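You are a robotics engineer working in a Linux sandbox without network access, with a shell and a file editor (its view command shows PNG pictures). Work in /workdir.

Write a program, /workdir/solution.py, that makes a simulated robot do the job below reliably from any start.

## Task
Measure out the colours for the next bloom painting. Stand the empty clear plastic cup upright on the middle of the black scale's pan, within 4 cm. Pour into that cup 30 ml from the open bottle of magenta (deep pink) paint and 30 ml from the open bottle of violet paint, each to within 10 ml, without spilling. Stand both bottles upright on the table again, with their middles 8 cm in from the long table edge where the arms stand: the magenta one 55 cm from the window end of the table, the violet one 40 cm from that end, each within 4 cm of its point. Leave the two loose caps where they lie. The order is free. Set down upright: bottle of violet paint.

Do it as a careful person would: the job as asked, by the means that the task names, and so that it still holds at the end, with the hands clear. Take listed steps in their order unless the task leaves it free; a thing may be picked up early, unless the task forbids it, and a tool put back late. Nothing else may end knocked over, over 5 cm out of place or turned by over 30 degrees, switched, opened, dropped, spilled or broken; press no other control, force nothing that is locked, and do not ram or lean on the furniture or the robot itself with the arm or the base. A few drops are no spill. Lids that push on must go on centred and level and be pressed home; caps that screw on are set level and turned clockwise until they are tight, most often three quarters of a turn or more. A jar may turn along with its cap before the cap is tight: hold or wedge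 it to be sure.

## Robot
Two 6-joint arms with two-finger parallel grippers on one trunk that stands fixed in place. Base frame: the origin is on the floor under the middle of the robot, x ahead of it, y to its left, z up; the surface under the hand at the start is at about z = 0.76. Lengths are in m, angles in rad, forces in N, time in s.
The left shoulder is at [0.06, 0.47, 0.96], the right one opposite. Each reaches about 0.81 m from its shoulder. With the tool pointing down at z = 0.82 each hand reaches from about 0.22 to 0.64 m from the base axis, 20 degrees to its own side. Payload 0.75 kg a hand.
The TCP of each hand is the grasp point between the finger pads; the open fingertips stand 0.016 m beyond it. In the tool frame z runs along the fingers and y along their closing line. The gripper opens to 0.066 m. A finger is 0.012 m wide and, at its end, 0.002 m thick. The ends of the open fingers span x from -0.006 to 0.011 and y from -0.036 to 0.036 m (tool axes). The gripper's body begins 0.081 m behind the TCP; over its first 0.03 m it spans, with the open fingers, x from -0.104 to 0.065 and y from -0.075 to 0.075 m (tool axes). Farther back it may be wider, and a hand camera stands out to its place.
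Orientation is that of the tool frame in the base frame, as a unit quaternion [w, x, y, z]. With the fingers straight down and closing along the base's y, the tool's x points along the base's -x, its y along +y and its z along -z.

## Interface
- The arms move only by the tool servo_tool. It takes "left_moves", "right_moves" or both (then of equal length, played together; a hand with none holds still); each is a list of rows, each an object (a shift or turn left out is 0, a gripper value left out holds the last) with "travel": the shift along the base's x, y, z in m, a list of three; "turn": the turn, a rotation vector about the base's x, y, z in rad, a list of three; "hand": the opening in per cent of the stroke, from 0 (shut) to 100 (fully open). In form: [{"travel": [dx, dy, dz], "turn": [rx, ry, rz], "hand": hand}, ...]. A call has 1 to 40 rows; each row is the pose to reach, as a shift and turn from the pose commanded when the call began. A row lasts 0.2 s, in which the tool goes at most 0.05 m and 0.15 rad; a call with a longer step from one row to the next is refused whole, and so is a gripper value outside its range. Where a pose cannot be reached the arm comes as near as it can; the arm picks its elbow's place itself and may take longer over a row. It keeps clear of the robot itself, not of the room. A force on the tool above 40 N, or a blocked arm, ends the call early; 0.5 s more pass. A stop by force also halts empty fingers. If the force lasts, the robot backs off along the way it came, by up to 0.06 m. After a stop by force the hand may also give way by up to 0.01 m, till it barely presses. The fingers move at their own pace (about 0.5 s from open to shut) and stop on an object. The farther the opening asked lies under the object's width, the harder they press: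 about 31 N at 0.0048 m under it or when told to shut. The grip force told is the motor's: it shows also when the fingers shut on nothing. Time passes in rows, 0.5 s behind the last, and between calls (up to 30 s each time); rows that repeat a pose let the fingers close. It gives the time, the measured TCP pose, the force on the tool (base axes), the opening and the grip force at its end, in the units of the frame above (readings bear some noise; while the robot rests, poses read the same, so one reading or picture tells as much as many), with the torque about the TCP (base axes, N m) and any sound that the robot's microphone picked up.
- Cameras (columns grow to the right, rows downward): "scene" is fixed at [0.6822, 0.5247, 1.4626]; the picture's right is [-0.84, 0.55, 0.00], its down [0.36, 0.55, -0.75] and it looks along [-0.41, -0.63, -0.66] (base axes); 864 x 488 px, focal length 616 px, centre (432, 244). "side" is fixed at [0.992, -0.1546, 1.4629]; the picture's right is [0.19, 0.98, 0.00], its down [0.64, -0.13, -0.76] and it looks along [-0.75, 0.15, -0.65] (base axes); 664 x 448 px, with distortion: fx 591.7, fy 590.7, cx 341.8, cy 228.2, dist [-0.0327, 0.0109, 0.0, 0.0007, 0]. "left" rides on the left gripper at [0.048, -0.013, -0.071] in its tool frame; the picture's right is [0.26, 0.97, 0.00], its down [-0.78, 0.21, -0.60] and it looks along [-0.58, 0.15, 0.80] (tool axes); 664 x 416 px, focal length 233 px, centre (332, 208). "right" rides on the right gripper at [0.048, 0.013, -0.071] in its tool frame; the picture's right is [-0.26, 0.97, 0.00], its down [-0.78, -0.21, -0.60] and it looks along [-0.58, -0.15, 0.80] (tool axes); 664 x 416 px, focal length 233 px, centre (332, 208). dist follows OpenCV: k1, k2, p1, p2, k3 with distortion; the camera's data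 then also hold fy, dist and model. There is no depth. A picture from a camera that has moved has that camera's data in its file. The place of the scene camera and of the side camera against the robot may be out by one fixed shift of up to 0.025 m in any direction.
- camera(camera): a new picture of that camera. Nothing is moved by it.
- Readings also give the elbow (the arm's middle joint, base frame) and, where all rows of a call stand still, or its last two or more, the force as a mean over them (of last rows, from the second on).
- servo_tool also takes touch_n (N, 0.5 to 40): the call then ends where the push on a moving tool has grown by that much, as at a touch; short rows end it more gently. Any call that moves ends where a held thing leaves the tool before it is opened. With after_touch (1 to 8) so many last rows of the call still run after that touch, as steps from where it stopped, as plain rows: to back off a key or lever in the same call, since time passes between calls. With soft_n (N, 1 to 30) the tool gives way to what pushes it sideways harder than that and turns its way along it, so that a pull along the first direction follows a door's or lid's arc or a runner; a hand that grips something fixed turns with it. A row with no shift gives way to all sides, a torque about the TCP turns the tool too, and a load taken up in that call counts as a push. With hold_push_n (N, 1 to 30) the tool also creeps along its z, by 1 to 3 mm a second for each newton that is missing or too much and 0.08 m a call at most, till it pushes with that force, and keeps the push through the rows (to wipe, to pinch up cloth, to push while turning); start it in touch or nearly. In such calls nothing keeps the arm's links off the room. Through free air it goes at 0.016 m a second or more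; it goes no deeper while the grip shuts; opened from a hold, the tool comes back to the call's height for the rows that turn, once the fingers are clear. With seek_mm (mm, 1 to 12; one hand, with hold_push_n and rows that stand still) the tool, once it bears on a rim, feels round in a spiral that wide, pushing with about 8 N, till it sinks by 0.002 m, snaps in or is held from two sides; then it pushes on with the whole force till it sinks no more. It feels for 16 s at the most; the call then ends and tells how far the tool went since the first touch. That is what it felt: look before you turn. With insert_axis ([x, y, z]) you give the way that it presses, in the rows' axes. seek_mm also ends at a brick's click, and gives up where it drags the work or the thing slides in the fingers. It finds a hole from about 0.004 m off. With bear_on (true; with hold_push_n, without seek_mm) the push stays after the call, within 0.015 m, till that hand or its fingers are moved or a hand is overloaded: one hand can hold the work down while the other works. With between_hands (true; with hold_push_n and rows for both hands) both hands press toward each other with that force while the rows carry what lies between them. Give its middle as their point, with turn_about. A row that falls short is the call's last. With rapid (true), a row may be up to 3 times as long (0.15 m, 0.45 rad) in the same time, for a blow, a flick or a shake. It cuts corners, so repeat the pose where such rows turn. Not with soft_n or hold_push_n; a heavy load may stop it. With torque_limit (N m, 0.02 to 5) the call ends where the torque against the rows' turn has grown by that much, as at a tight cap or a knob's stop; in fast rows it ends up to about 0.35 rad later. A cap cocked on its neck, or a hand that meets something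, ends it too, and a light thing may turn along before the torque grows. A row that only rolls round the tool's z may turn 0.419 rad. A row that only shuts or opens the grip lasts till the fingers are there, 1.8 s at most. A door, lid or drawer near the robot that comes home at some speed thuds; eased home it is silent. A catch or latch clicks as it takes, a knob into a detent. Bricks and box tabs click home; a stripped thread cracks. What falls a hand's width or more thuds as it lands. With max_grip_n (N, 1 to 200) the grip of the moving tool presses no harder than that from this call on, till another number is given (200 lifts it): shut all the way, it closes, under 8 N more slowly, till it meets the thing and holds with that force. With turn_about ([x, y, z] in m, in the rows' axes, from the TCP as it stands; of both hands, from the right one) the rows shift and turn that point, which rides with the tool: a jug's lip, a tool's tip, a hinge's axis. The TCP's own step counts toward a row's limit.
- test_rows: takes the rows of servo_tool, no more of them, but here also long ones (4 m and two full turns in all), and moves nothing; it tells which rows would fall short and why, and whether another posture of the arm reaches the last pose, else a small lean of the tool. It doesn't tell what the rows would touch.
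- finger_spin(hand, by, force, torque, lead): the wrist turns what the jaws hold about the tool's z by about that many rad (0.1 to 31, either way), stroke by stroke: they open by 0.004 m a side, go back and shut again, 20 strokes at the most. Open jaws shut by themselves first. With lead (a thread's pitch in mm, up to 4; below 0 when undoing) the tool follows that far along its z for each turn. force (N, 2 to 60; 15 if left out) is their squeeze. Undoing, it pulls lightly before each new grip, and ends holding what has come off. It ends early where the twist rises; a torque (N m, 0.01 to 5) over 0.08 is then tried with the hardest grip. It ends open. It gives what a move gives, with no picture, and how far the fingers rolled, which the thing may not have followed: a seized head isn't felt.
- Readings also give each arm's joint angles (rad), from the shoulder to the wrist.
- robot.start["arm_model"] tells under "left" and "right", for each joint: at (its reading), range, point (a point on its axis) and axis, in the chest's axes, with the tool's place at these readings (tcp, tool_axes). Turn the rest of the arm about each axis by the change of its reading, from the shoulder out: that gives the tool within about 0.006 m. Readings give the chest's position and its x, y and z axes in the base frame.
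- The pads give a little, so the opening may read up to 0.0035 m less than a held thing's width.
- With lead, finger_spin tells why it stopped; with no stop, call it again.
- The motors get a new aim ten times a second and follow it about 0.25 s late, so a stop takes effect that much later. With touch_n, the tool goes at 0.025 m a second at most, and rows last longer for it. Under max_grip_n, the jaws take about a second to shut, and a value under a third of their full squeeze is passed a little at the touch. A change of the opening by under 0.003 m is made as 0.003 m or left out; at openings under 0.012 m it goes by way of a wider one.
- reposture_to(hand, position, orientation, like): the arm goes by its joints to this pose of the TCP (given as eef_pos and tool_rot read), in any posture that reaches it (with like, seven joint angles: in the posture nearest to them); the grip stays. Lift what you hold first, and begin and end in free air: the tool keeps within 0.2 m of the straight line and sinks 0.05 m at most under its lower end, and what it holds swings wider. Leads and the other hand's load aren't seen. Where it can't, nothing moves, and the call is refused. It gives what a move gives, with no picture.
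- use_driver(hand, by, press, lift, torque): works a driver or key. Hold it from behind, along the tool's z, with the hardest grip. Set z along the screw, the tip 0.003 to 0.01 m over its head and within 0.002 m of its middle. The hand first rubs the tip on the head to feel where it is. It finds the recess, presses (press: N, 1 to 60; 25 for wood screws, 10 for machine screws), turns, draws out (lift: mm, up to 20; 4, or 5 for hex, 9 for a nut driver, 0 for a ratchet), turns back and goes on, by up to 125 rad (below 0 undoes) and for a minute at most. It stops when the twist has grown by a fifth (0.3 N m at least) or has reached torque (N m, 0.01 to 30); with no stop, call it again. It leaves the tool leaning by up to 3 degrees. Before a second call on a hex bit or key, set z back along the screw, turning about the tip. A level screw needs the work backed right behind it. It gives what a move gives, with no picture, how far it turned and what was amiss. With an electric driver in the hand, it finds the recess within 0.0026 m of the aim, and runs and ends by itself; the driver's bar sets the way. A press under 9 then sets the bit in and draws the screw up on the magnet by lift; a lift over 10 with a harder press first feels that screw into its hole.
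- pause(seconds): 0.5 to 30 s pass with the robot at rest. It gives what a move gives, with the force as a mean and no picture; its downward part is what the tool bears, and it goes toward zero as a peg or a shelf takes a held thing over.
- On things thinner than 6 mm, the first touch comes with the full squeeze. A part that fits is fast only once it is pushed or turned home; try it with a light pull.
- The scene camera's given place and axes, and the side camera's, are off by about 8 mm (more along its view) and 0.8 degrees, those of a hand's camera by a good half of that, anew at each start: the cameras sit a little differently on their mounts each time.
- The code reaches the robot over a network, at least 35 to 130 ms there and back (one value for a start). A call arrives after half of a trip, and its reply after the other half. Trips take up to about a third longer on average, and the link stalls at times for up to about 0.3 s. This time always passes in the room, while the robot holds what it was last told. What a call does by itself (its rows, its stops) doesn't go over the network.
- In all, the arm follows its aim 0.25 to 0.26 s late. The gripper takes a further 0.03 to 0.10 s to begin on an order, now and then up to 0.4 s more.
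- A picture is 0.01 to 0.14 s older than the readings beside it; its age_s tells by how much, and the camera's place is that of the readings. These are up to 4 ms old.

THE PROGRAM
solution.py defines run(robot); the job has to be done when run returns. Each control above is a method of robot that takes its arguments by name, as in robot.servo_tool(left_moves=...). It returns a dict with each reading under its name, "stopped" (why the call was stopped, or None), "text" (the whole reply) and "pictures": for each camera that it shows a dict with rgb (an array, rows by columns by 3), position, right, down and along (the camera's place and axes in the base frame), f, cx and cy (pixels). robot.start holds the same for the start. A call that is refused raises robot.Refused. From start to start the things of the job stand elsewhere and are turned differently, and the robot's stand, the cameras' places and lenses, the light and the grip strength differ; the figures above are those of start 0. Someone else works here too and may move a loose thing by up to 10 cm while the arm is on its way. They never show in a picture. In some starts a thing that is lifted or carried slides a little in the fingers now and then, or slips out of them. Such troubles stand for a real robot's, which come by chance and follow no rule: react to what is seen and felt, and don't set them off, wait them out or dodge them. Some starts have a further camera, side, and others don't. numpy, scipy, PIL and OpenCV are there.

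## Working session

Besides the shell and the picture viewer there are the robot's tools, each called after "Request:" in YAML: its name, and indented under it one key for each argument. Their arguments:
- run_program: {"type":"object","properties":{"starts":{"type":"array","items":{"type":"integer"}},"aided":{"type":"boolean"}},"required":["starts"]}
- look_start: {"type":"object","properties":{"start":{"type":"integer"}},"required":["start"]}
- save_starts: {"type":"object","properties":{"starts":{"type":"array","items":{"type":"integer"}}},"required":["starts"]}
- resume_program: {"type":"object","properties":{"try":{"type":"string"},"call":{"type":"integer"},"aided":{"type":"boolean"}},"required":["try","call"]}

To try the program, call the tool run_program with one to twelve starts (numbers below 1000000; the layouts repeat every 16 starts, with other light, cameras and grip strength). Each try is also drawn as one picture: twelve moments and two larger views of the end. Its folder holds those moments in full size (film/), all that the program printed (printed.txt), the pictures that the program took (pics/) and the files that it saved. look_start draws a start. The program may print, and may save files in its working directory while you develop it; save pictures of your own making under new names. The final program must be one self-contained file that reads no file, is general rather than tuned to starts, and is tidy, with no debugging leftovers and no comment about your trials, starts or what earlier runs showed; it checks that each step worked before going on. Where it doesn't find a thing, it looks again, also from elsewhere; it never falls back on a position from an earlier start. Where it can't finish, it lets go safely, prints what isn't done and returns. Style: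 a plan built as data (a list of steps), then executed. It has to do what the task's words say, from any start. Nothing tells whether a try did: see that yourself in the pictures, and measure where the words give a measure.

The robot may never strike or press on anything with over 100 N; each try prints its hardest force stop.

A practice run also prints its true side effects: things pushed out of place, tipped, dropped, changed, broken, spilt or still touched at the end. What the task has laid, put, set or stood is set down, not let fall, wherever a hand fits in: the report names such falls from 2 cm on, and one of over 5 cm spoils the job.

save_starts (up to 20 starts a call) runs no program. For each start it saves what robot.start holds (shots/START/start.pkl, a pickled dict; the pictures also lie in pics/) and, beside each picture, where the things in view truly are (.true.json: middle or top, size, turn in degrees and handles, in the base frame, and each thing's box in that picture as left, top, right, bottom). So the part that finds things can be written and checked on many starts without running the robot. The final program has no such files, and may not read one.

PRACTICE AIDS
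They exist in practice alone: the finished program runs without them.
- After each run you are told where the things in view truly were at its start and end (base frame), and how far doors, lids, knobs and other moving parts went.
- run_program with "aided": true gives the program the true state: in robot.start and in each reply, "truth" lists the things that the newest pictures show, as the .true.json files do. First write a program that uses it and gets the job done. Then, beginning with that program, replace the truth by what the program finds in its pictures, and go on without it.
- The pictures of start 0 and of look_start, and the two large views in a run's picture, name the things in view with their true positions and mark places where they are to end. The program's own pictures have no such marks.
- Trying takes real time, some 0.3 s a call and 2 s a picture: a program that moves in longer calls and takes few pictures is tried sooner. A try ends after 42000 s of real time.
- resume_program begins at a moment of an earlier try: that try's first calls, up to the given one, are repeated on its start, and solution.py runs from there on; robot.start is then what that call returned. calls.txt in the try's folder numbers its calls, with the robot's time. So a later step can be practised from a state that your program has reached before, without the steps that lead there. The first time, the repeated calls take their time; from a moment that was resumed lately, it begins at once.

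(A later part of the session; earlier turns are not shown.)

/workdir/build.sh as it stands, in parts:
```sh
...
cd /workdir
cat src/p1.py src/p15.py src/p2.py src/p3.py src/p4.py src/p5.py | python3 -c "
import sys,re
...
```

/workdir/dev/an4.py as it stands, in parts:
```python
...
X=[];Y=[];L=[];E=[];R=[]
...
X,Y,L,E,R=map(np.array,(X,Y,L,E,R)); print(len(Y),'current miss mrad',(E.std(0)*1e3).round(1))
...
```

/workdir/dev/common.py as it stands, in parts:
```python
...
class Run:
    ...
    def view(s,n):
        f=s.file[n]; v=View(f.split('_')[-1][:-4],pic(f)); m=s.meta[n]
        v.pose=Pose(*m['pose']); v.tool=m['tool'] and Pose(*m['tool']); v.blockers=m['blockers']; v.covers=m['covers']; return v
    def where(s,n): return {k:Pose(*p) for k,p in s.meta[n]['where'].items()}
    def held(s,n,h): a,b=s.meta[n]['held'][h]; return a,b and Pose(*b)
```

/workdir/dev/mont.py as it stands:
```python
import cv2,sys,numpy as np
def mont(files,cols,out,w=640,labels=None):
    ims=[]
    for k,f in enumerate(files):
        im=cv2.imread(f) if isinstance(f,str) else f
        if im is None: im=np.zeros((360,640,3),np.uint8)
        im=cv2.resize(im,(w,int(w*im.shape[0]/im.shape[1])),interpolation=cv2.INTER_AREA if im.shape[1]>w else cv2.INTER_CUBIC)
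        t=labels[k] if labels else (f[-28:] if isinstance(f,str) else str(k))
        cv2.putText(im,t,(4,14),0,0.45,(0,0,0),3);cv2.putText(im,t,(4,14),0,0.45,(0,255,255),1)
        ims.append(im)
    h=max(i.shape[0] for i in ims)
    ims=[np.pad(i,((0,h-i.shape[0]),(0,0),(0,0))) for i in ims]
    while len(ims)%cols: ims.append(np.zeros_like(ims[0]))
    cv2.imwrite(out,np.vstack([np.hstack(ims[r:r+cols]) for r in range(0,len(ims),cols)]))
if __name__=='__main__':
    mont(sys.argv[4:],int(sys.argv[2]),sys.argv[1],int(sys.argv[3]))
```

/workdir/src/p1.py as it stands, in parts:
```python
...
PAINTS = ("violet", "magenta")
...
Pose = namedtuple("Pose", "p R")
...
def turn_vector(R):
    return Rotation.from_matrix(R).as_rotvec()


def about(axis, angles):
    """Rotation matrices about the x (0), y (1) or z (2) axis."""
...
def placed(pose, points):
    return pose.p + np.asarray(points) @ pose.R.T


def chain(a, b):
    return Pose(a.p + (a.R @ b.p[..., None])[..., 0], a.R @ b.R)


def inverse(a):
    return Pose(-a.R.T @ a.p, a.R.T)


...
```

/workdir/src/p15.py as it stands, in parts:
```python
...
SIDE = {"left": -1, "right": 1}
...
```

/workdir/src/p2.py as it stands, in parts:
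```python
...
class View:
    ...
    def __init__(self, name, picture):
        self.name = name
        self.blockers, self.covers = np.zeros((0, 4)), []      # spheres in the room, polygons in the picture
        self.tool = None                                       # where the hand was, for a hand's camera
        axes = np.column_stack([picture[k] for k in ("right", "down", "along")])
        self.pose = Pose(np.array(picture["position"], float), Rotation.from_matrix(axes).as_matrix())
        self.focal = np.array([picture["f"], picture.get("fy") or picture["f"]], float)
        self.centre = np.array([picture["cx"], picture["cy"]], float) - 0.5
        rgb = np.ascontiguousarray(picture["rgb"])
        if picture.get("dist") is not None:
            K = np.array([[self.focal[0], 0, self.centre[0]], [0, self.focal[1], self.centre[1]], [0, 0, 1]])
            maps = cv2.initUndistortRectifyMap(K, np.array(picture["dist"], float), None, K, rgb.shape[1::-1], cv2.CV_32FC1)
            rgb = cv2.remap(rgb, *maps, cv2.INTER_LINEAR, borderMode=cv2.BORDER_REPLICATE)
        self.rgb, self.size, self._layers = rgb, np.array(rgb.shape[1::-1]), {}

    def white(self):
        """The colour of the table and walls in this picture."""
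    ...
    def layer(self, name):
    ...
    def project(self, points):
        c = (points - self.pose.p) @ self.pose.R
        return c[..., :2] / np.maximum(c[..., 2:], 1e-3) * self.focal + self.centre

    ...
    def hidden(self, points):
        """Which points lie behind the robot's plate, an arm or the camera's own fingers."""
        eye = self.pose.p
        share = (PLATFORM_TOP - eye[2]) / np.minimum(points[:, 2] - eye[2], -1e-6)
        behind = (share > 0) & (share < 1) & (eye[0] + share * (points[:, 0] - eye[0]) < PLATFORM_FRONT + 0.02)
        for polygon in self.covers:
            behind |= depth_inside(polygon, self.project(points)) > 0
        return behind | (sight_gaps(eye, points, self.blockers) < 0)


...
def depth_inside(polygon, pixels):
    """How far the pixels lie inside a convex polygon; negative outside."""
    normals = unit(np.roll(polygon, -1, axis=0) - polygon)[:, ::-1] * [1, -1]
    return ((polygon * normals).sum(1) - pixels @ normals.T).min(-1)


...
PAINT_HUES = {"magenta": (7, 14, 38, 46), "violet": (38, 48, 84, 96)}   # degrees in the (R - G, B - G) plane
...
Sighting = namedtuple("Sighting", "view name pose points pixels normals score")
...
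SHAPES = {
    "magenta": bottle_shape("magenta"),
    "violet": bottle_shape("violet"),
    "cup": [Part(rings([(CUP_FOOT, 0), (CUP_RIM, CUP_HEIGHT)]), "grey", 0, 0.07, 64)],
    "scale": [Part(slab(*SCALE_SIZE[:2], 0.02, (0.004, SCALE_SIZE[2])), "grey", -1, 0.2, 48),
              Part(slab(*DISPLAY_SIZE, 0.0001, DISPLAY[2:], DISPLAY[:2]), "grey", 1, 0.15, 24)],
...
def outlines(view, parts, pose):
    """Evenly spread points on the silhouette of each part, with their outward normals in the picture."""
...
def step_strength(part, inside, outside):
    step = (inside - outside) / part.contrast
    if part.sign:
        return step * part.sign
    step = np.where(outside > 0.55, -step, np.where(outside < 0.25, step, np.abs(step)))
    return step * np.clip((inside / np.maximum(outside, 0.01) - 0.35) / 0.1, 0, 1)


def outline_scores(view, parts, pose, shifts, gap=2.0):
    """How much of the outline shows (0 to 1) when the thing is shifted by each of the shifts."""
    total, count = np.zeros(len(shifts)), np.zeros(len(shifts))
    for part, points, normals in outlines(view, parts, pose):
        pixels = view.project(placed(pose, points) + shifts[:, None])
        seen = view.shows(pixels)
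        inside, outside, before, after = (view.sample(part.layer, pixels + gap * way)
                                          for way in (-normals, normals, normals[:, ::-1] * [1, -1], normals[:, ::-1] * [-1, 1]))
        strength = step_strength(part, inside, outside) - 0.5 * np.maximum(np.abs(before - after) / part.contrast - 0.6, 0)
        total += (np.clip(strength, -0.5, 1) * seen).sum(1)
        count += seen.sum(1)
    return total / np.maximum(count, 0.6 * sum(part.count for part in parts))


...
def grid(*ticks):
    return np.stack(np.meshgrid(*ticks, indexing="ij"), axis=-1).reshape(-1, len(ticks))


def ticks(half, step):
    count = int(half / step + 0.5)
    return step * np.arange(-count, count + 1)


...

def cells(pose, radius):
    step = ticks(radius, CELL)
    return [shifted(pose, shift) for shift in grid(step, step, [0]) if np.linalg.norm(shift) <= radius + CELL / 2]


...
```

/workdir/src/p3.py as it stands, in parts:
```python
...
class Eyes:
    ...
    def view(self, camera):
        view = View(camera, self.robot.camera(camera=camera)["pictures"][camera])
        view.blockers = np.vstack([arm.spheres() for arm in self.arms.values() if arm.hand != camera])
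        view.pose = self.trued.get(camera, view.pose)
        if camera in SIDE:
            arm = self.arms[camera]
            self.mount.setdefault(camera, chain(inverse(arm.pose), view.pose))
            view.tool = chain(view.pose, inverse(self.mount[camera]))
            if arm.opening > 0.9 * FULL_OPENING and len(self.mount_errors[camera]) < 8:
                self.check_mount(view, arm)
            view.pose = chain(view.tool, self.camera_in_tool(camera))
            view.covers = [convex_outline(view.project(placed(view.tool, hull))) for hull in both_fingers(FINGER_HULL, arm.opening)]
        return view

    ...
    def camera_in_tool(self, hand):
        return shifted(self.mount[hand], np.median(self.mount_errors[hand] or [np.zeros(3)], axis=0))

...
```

```bash
cd /workdir; export OMP_NUM_THREADS=1 OPENBLAS_NUM_THREADS=1; cat >> dev/an4.py <<'E'
print()
for cols in ([2,4,5,6],[2,4,5],[0,2,4,5],[0,2,3,4,5]):
  for k in range(6):
    m=np.abs(L[:,k])>.99; A=X[m,:,k][:,cols]; c=np.linalg.solve(A.T@A+1e-4*np.eye(len(cols)),A.T@Y[m,k]); r=Y[m,k]-A@c
    print(cols,k,(c*1e3).round(1),'res',(r.std()*1e3).round(1),(r.mean()*1e3).round(1))
E
python3 dev/an4.py | tail -24
```

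```text
[2, 4, 5, 6] 0 [ 0.   0.  -2.6  1. ] res 2.4 0.0
[2, 4, 5, 6] 1 [-34.1 -10.1 -18.    5.9] res 5.0 0.0
[2, 4, 5, 6] 2 [-18.2  -3.2  -7.3  -2.2] res 3.9 -0.0
[2, 4, 5, 6] 3 [-32.1 -21.   -3.1  -0.9] res 4.6 -0.0
[2, 4, 5, 6] 4 [-27.7 -16.   -3.8   0.3] res 3.3 0.0
[2, 4, 5, 6] 5 [ 0.   0.  -2.7  0.6] res 4.4 0.0
[2, 4, 5] 0 [ 0.   0.  -2.5] res 2.4 0.9
[2, 4, 5] 1 [-49.3  -4.9 -18. ] res 5.2 0.5
[2, 4, 5] 2 [-10.2  -5.1  -7.3] res 4.0 -0.3
[2, 4, 5] 3 [-44.2 -17.7  -3.2] res 4.6 -0.2
[2, 4, 5] 4 [-29.4 -16.6  -3.8] res 3.3 0.1
[2, 4, 5] 5 [ 0.   0.  -2.8] res 4.4 0.6
[0, 2, 4, 5] 0 [ 0.   0.   0.  -2.5] res 2.4 0.9
[0, 2, 4, 5] 1 [-82.1 -20.2  -2.7 -20. ] res 4.2 0.4
[0, 2, 4, 5] 2 [  0.  -10.2  -5.1  -7.3] res 4.0 -0.3
[0, 2, 4, 5] 3 [  0.  -44.2 -17.7  -3.2] res 4.6 -0.2
[0, 2, 4, 5] 4 [  0.  -29.4 -16.6  -3.8] res 3.3 0.1
[0, 2, 4, 5] 5 [ 0.   0.   0.  -2.8] res 4.4 0.6
[0, 2, 3, 4, 5] 0 [ 0.   0.   0.   0.  -2.5] res 2.4 0.9
[0, 2, 3, 4, 5] 1 [-85.4 -18.2 -24.   -3.8 -20.1] res 4.1 0.4
[0, 2, 3, 4, 5] 2 [  0.  -10.5   5.8  -4.6  -7.3] res 4.0 -0.3
[0, 2, 3, 4, 5] 3 [  0.  -41.9 -20.9 -15.4  -3.2] res 4.6 -0.2
[0, 2, 3, 4, 5] 4 [  0.  -33.   27.3 -16.7  -3.7] res 3.2 0.1
[0, 2, 3, 4, 5] 5 [ 0.   0.  19.5  0.  -2.7] res 4.4 0.3
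```

```bash
cd /workdir; export OMP_NUM_THREADS=1 OPENBLAS_NUM_THREADS=1; cat > dev/t13.py <<'E'
exec(open('/workdir/dev/common.py').read())
ims=[];lab=[]
for key,n,name in [('9:1',203,'magenta'),('9:4',175,'magenta'),('9:1',68,'violet'),('9:3',212,'magenta'),('9:6',227,'magenta'),('9:4',147,'violet')]:
    r=Run(key); v=r.view(n); L=v.layer(name)
    rr,g,b=cv2.split(cv2.GaussianBlur(v.rgb.astype(np.float32),(0,0),1.5)/v.white())
    hue=np.degrees(np.arctan2(b-g,rr-g)); M=np.maximum(b-g,0)*np.interp(hue,PAINT_HUES[name],[0,1,1,0])/(g+.12)
    for A,s in((L,.07),(M,.2)): ims.append(cv2.cvtColor((np.clip(A/s/2,0,1)*255).astype(np.uint8),cv2.COLOR_GRAY2BGR)); lab.append(f'{key} {n} {s}')
mont(ims,4,'/workdir/dev/m1.png',440,lab)
E
python3 dev/t13.py
```

```text
(no output)
```

View /workdir/dev/m1.png

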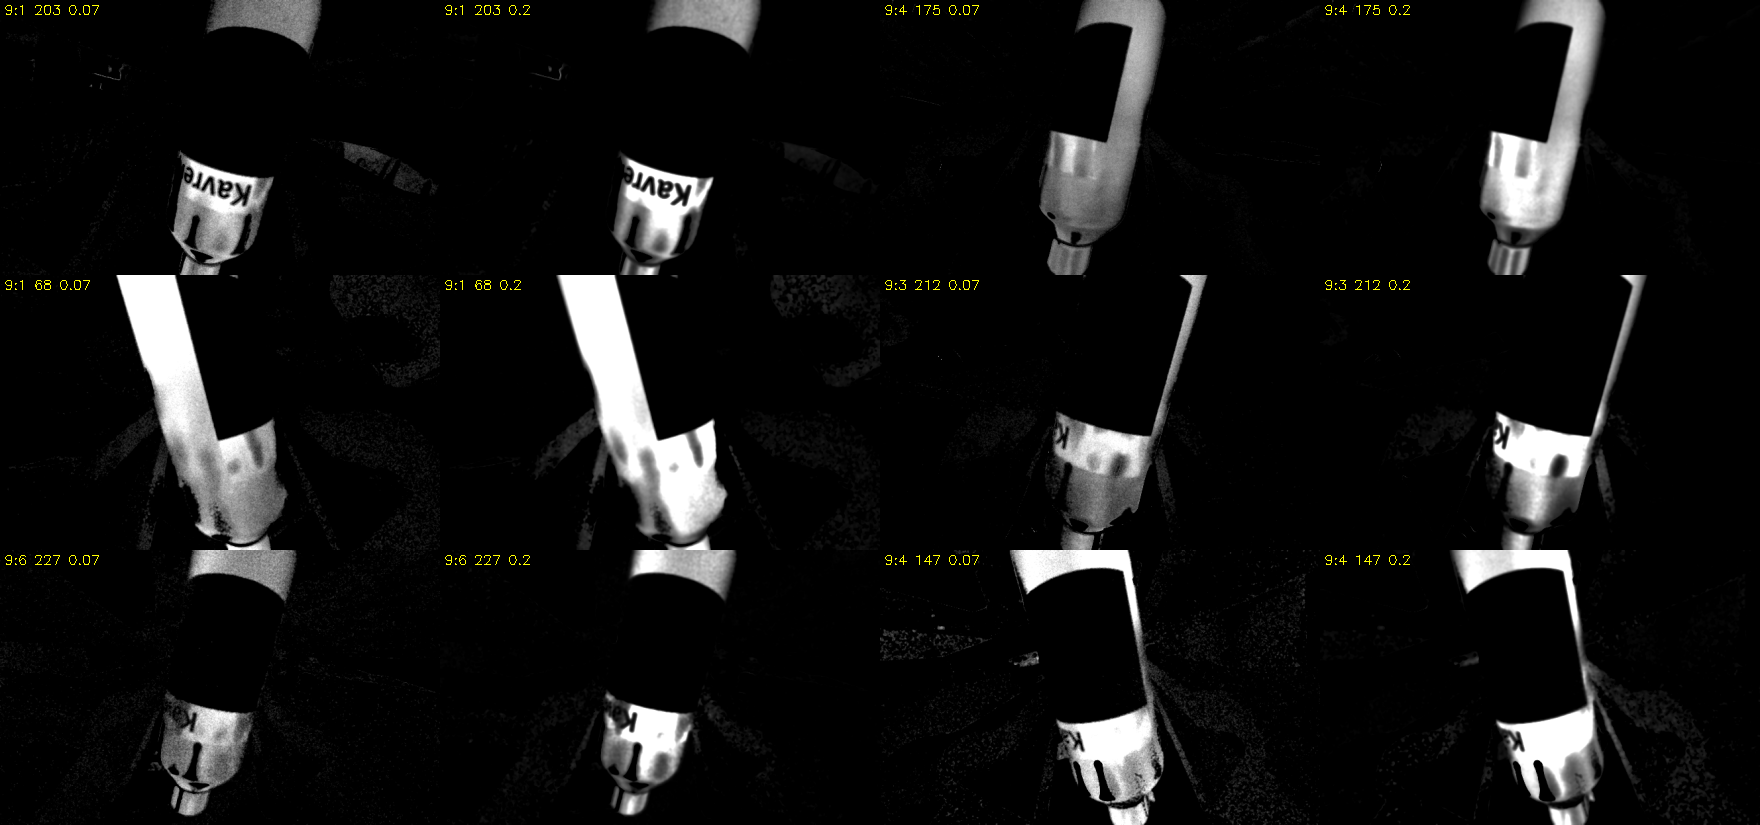

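```bash
cd /workdir; export OMP_NUM_THREADS=1 OPENBLAS_NUM_THREADS=1; python3 - <<'E'
s=open('src/p2.py').read()
s=s.replace("""        self.blockers, self.covers = np.zeros((0, 4)), []      # spheres in the room, polygons in the picture
        self.tool = None                                       # where the hand was, for a hand's camera
""","""        self.blockers = np.zeros((0, 4))                       # spheres that stand in the way
        self.tool, self.opening, self.covers = None, 0.0, []   # of a hand's camera: the hand, and its fingers as polygons
""")
s=s.replace("""        for polygon in self.covers:
            behind |= depth_inside(polygon, self.project(points)) > 0
""","""        for polygon in self.covers:
            past_pads = np.abs((points - self.tool.p) @ self.tool.R[:, 1]) > self.opening / 2 + 0.004
            behind |= (depth_inside(polygon, self.project(points)) > 0) & (past_pads | (self.opening < 0.03))
""")
s=s.replace("""        strength = step_strength(part, inside, outside) - 0.5 *""","""        if part.layer in PAINTS:
            inside, outside, before, after = np.minimum([inside, outside, before, after], 1.3 * part.contrast)
        strength = step_strength(part, inside, outside) - 0.5 *""")
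s=s.replace('''def cells(pose, radius):''','''def between_fingers(view, name, grasp, play):
    """The score and the pose in the tool's frame of a thing that can only slide and swivel on the pads, and shift across by play."""
    shifts, swivels = grid(ticks(0.02, 0.002), ticks(play, 0.002), ticks(0.014, 0.002)), np.radians(ticks(16, 4))
    poses = [chain(Pose(np.zeros(3), about(1, swivel)), grasp) for swivel in swivels]
    scores = np.array([outline_scores(view, SHAPES[name], chain(view.tool, pose), shifts @ view.tool.R.T, 5 if name in PAINTS else 2.5)
                       for pose in poses])
    scores -= 4 * np.linalg.norm(shifts, axis=1) + 0.4 * np.abs(swivels)[:, None]
    weights = np.exp((scores - scores.max()) / 0.015)
    weights /= weights.sum()
    return scores.max(), chain(Pose(weights.sum(0) @ shifts, about(1, weights.sum(1) @ swivels)), grasp)


def cells(pose, radius):''')
open('src/p2.py','w').write(s)
s=open('src/p3.py').read()
s=s.replace("""            view.pose = chain(view.tool, self.camera_in_tool(camera))
""","""            view.pose, view.opening = chain(view.tool, self.camera_in_tool(camera)), arm.opening
""")
open('src/p3.py','w').write(s)
s=open('dev/common.py').read()
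s=s.replace("v.covers=m['covers']; return v","""v.covers=m['covers']
        if v.tool: v.opening=[r for k,r in s.reply.items() if k<n and 'left_opening' in r or k==n and 0][-1][v.name+'_opening'] if n>3 else .066
        return v""")
open('dev/common.py','w').write(s)
E
cat > dev/t14.py <<'E'
exec(open('/workdir/dev/common.py').read())
import re
ims=[];lab=[]
for key in sys.argv[1:]:
    r=Run(key); g0={}
    ns=sorted(r.meta)
    for k,n in enumerate(ns):
        cam=r.file[n].split('_')[-1][:-4]
        if cam not in SIDE: continue
        load,g=r.held(n,cam); play=0
        if not load:
            nx=[m for m in ns[k+1:k+2] if r.held(m,cam)[0]]
            if not nx: continue
            load,g=r.held(nx[0],cam); play=.012
        g=g0.setdefault(load,g); v=r.view(n); t0=time.time(); sc,p=between_fingers(v,load,g,play); dt=time.time()-t0
        d=chain(p,inverse(g)); print(key,n,load,play,f'{sc:.2f}',(d.p*1e3).round(1),np.degrees(turn_vector(d.R))[1].round(1),f'{dt:.2f}s')
        if sc<.4 or np.abs(d.p).max()>.006:
            s=Sighting(v,load,chain(v.tool,p),[],[],[],0); im=cv2.resize(v.rgb[:,:,::-1],None,fx=1,fy=1)
            for o in outlines(v,SHAPES[load],s.pose):
                for u in v.project(placed(s.pose,o.points)): cv2.circle(im,tuple(np.clip(u,-99,2000).astype(int)),2,(0,255,0),-1)
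            ims.append(im); lab.append(f'{key} {n} {sc:.2f}')
if ims: mont(ims[:12],4,'/workdir/dev/m1.png',480,lab)
E
python3 dev/t14.py 9:1 9:2 9:3 9:4 9:6
```

```text
9:1 17 cup 0.012 0.82 [-2.  4.  0.] -0.0 0.18s
9:1 19 cup 0 0.73 [2. 0. 0.] 0.0 0.02s
9:1 21 cup 0 0.63 [ 1.4  0.  -0.6] 1.4 0.02s
9:1 23 cup 0 0.72 [2. 0. 0.] 0.0 0.02s
9:1 28 cup 0 0.63 [0.9 0.  1.7] 2.2 0.02s
9:1 49 violet 0.012 0.65 [-4.7 -4.  -2.4] -0.0 0.24s
9:1 51 violet 0 0.58 [-5.3  0.  -3.3] -0.2 0.03s
9:1 53 violet 0 0.59 [-2.5  0.  -2.2] -3.2 0.03s
9:1 61 violet 0 0.57 [-3.   0.  -2.3] -2.9 0.03s
9:1 63 violet 0 0.46 [ 1.2  0.  -1.4] 0.3 0.03s
9:1 68 violet 0 0.45 [5.8 0.  1.3] 0.0 0.03s
9:1 173 violet 0 0.46 [ 1.5  0.  -6.2] -3.6 0.03s
9:1 178 violet 0 0.40 [-2.5  0.  -6.1] -0.2 0.03s
9:2 24 cup 0.012 0.72 [-1.1 -3.9 -2.5] 0.0 0.16s
9:2 26 cup 0 0.66 [-0.  -0.  -3.4] 0.0 0.02s
9:2 28 cup 0 0.69 [-0.1 -0.  -7.6] 4.0 0.02s
9:2 30 cup 0 0.79 [-0. -0. -8.] 4.0 0.01s
9:2 35 cup 0 0.65 [-0.  -0.  -7.9] 4.0 0.02s
9:3 17 cup 0.012 0.66 [-1.4  2.   7.9] -0.0 0.15s
9:3 19 cup 0 0.56 [2. 0. 2.] -2.8 0.02s
9:3 21 cup 0 0.60 [2. 0. 6.] 0.1 0.02s
9:3 23 cup 0 0.69 [0.  0.  9.9] 2.0 0.02s
9:3 28 cup 0 0.70 [-0.7  0.   4. ] 5.3 0.02s
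9:3 58 violet 0.012 0.94 [1.3 4.  2. ] 0.0 0.22s
9:3 60 violet 0 0.73 [2.1 0.  2. ] -0.0 0.03s
9:3 62 violet 0 0.72 [2.1 0.  2. ] -0.1 0.03s
9:3 70 violet 0 0.70 [2.2 0.  2.1] -0.2 0.03s
9:3 72 violet 0 0.61 [3.9 0.  2. ] 0.0 0.03s
9:3 77 violet 0 0.52 [6.5 0.  2.4] -2.0 0.03s
9:3 170 violet 0 0.47 [ 4.3  0.  -1.8] -1.4 0.03s
9:3 175 violet 0 0.54 [-0.7  0.  -0.1] 2.7 0.03s
9:3 198 magenta 0.012 0.50 [-6.5  1.9 -0.1] 0.0 0.21s
9:3 200 magenta 0 0.40 [ 1.4 -0.  -1.9] 0.0 0.03s
9:3 202 magenta 0 0.51 [ 0.9 -0.  -2. ] -0.0 0.03s
9:3 210 magenta 0 0.49 [ 0.2 -0.  -1.9] -0.0 0.03s
9:3 212 magenta 0 0.39 [ 3.  -0.  -1.3] 0.2 0.03s
9:3 217 magenta 0 0.39 [ 2.5 -0.  -3. ] -0.0 0.03s
9:3 333 magenta 0 0.41 [ 3.8 -0.  -3.6] 2.7 0.03s
9:3 338 magenta 0 0.31 [ 4.3 -0.  -3.3] 2.3 0.03s
9:4 19 cup 0.012 0.69 [ 2.  -4.   1.9] 0.0 0.17s
9:4 21 cup 0 0.65 [-2.   0.  -2.4] 2.2 0.02s
9:4 23 cup 0 0.56 [-0.9  0.  -6.7] -1.6 0.02s
9:4 25 cup 0 0.50 [ 0.9  0.  -7.4] -0.0 0.02s
9:4 30 cup 0 0.56 [-1.9  0.  -1.8] 1.8 0.02s
9:4 52 violet 0.012 0.62 [-0.4 -2.  -2.3] -0.2 0.21s
9:4 54 violet 0 0.63 [ 0.5 -0.  -3.6] -0.0 0.03s
9:4 56 violet 0 0.62 [-1.9 -0.  -2.8] -0.4 0.03s
9:4 65 violet 0 0.65 [-1.1 -0.  -3. ] -0.1 0.03s
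9:4 67 violet 0 0.57 [ 2.6 -0.  -3.6] -0.1 0.03s
9:4 74 violet 0 0.71 [ 4. -0. -4.] -0.0 0.03s
9:4 81 violet 0 0.70 [ 2.9 -0.  -4. ] -0.0 0.03s
9:4 87 violet 0 0.70 [ 3.6 -0.  -4. ] -0.0 0.03s
9:4 147 violet 0 0.50 [-4.  -0.  -4.4] -0.1 0.03s
9:4 152 violet 0 0.48 [-2.5 -0.  -3.9] 0.2 0.03s
9:6 25 cup 0.012 0.67 [-0.   1.9  0.7] -0.1 0.15s
9:6 27 cup 0 0.74 [ 0.2  0.  -1.5] -7.0 0.02s
9:6 29 cup 0 0.79 [-0.1  0.   1.2] 0.2 0.02s
9:6 31 cup 0 0.69 [-0.  0.  0.] -8.0 0.02s
9:6 36 cup 0 0.66 [-1.8  0.   2. ] 3.6 0.02s
9:6 62 violet 0.012 0.54 [0.9 1.2 0.3] 0.0 0.23s
9:6 64 violet 0 0.54 [-0.4  0.   0.1] 0.0 0.03s
9:6 66 violet 0 0.48 [2.  0.  0.5] -2.7 0.03s
9:6 74 violet 0 0.45 [2.2 0.  1.1] -3.1 0.03s
9:6 76 violet 0 0.43 [ 2.   0.  -1.8] -0.1 0.03s
9:6 83 violet 0 0.38 [ 4.5  0.  -1. ] -2.1 0.03s
9:6 88 violet 0 0.36 [ 3.7  0.  -1.1] -1.7 0.03s
9:6 197 violet 0 0.43 [ 4.4  0.  -0.1] -3.6 0.03s
9:6 202 violet 0 0.45 [4.4 0.  0.1] -3.8 0.03s
9:6 225 magenta 0.012 0.52 [ 0.2  2.  -2. ] 0.0 0.21s
9:6 227 magenta 0 0.38 [ 2.7 -0.  -2.4] -0.0 0.03s
9:6 229 magenta 0 0.39 [ 3.4 -0.  -2.7] -0.0 0.03s
9:6 237 magenta 0 0.40 [ 3.  -0.  -2.4] -0.0 0.03s
9:6 239 magenta 0 0.29 [ 5.6 -0.  -3.4] 0.0 0.03s
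9:6 244 magenta 0 0.36 [ 5.4 -0.  -4. ] 0.1 0.03s
9:6 250 magenta 0 0.35 [ 5.2 -0.  -3.9] 0.2 0.03s
9:6 342 magenta 0 0.46 [ 3.6 -0.  -2.5] -0.1 0.03s
9:6 347 magenta 0 0.40 [ 3.3 -0.  -2.2] -0.1 0.03s
```

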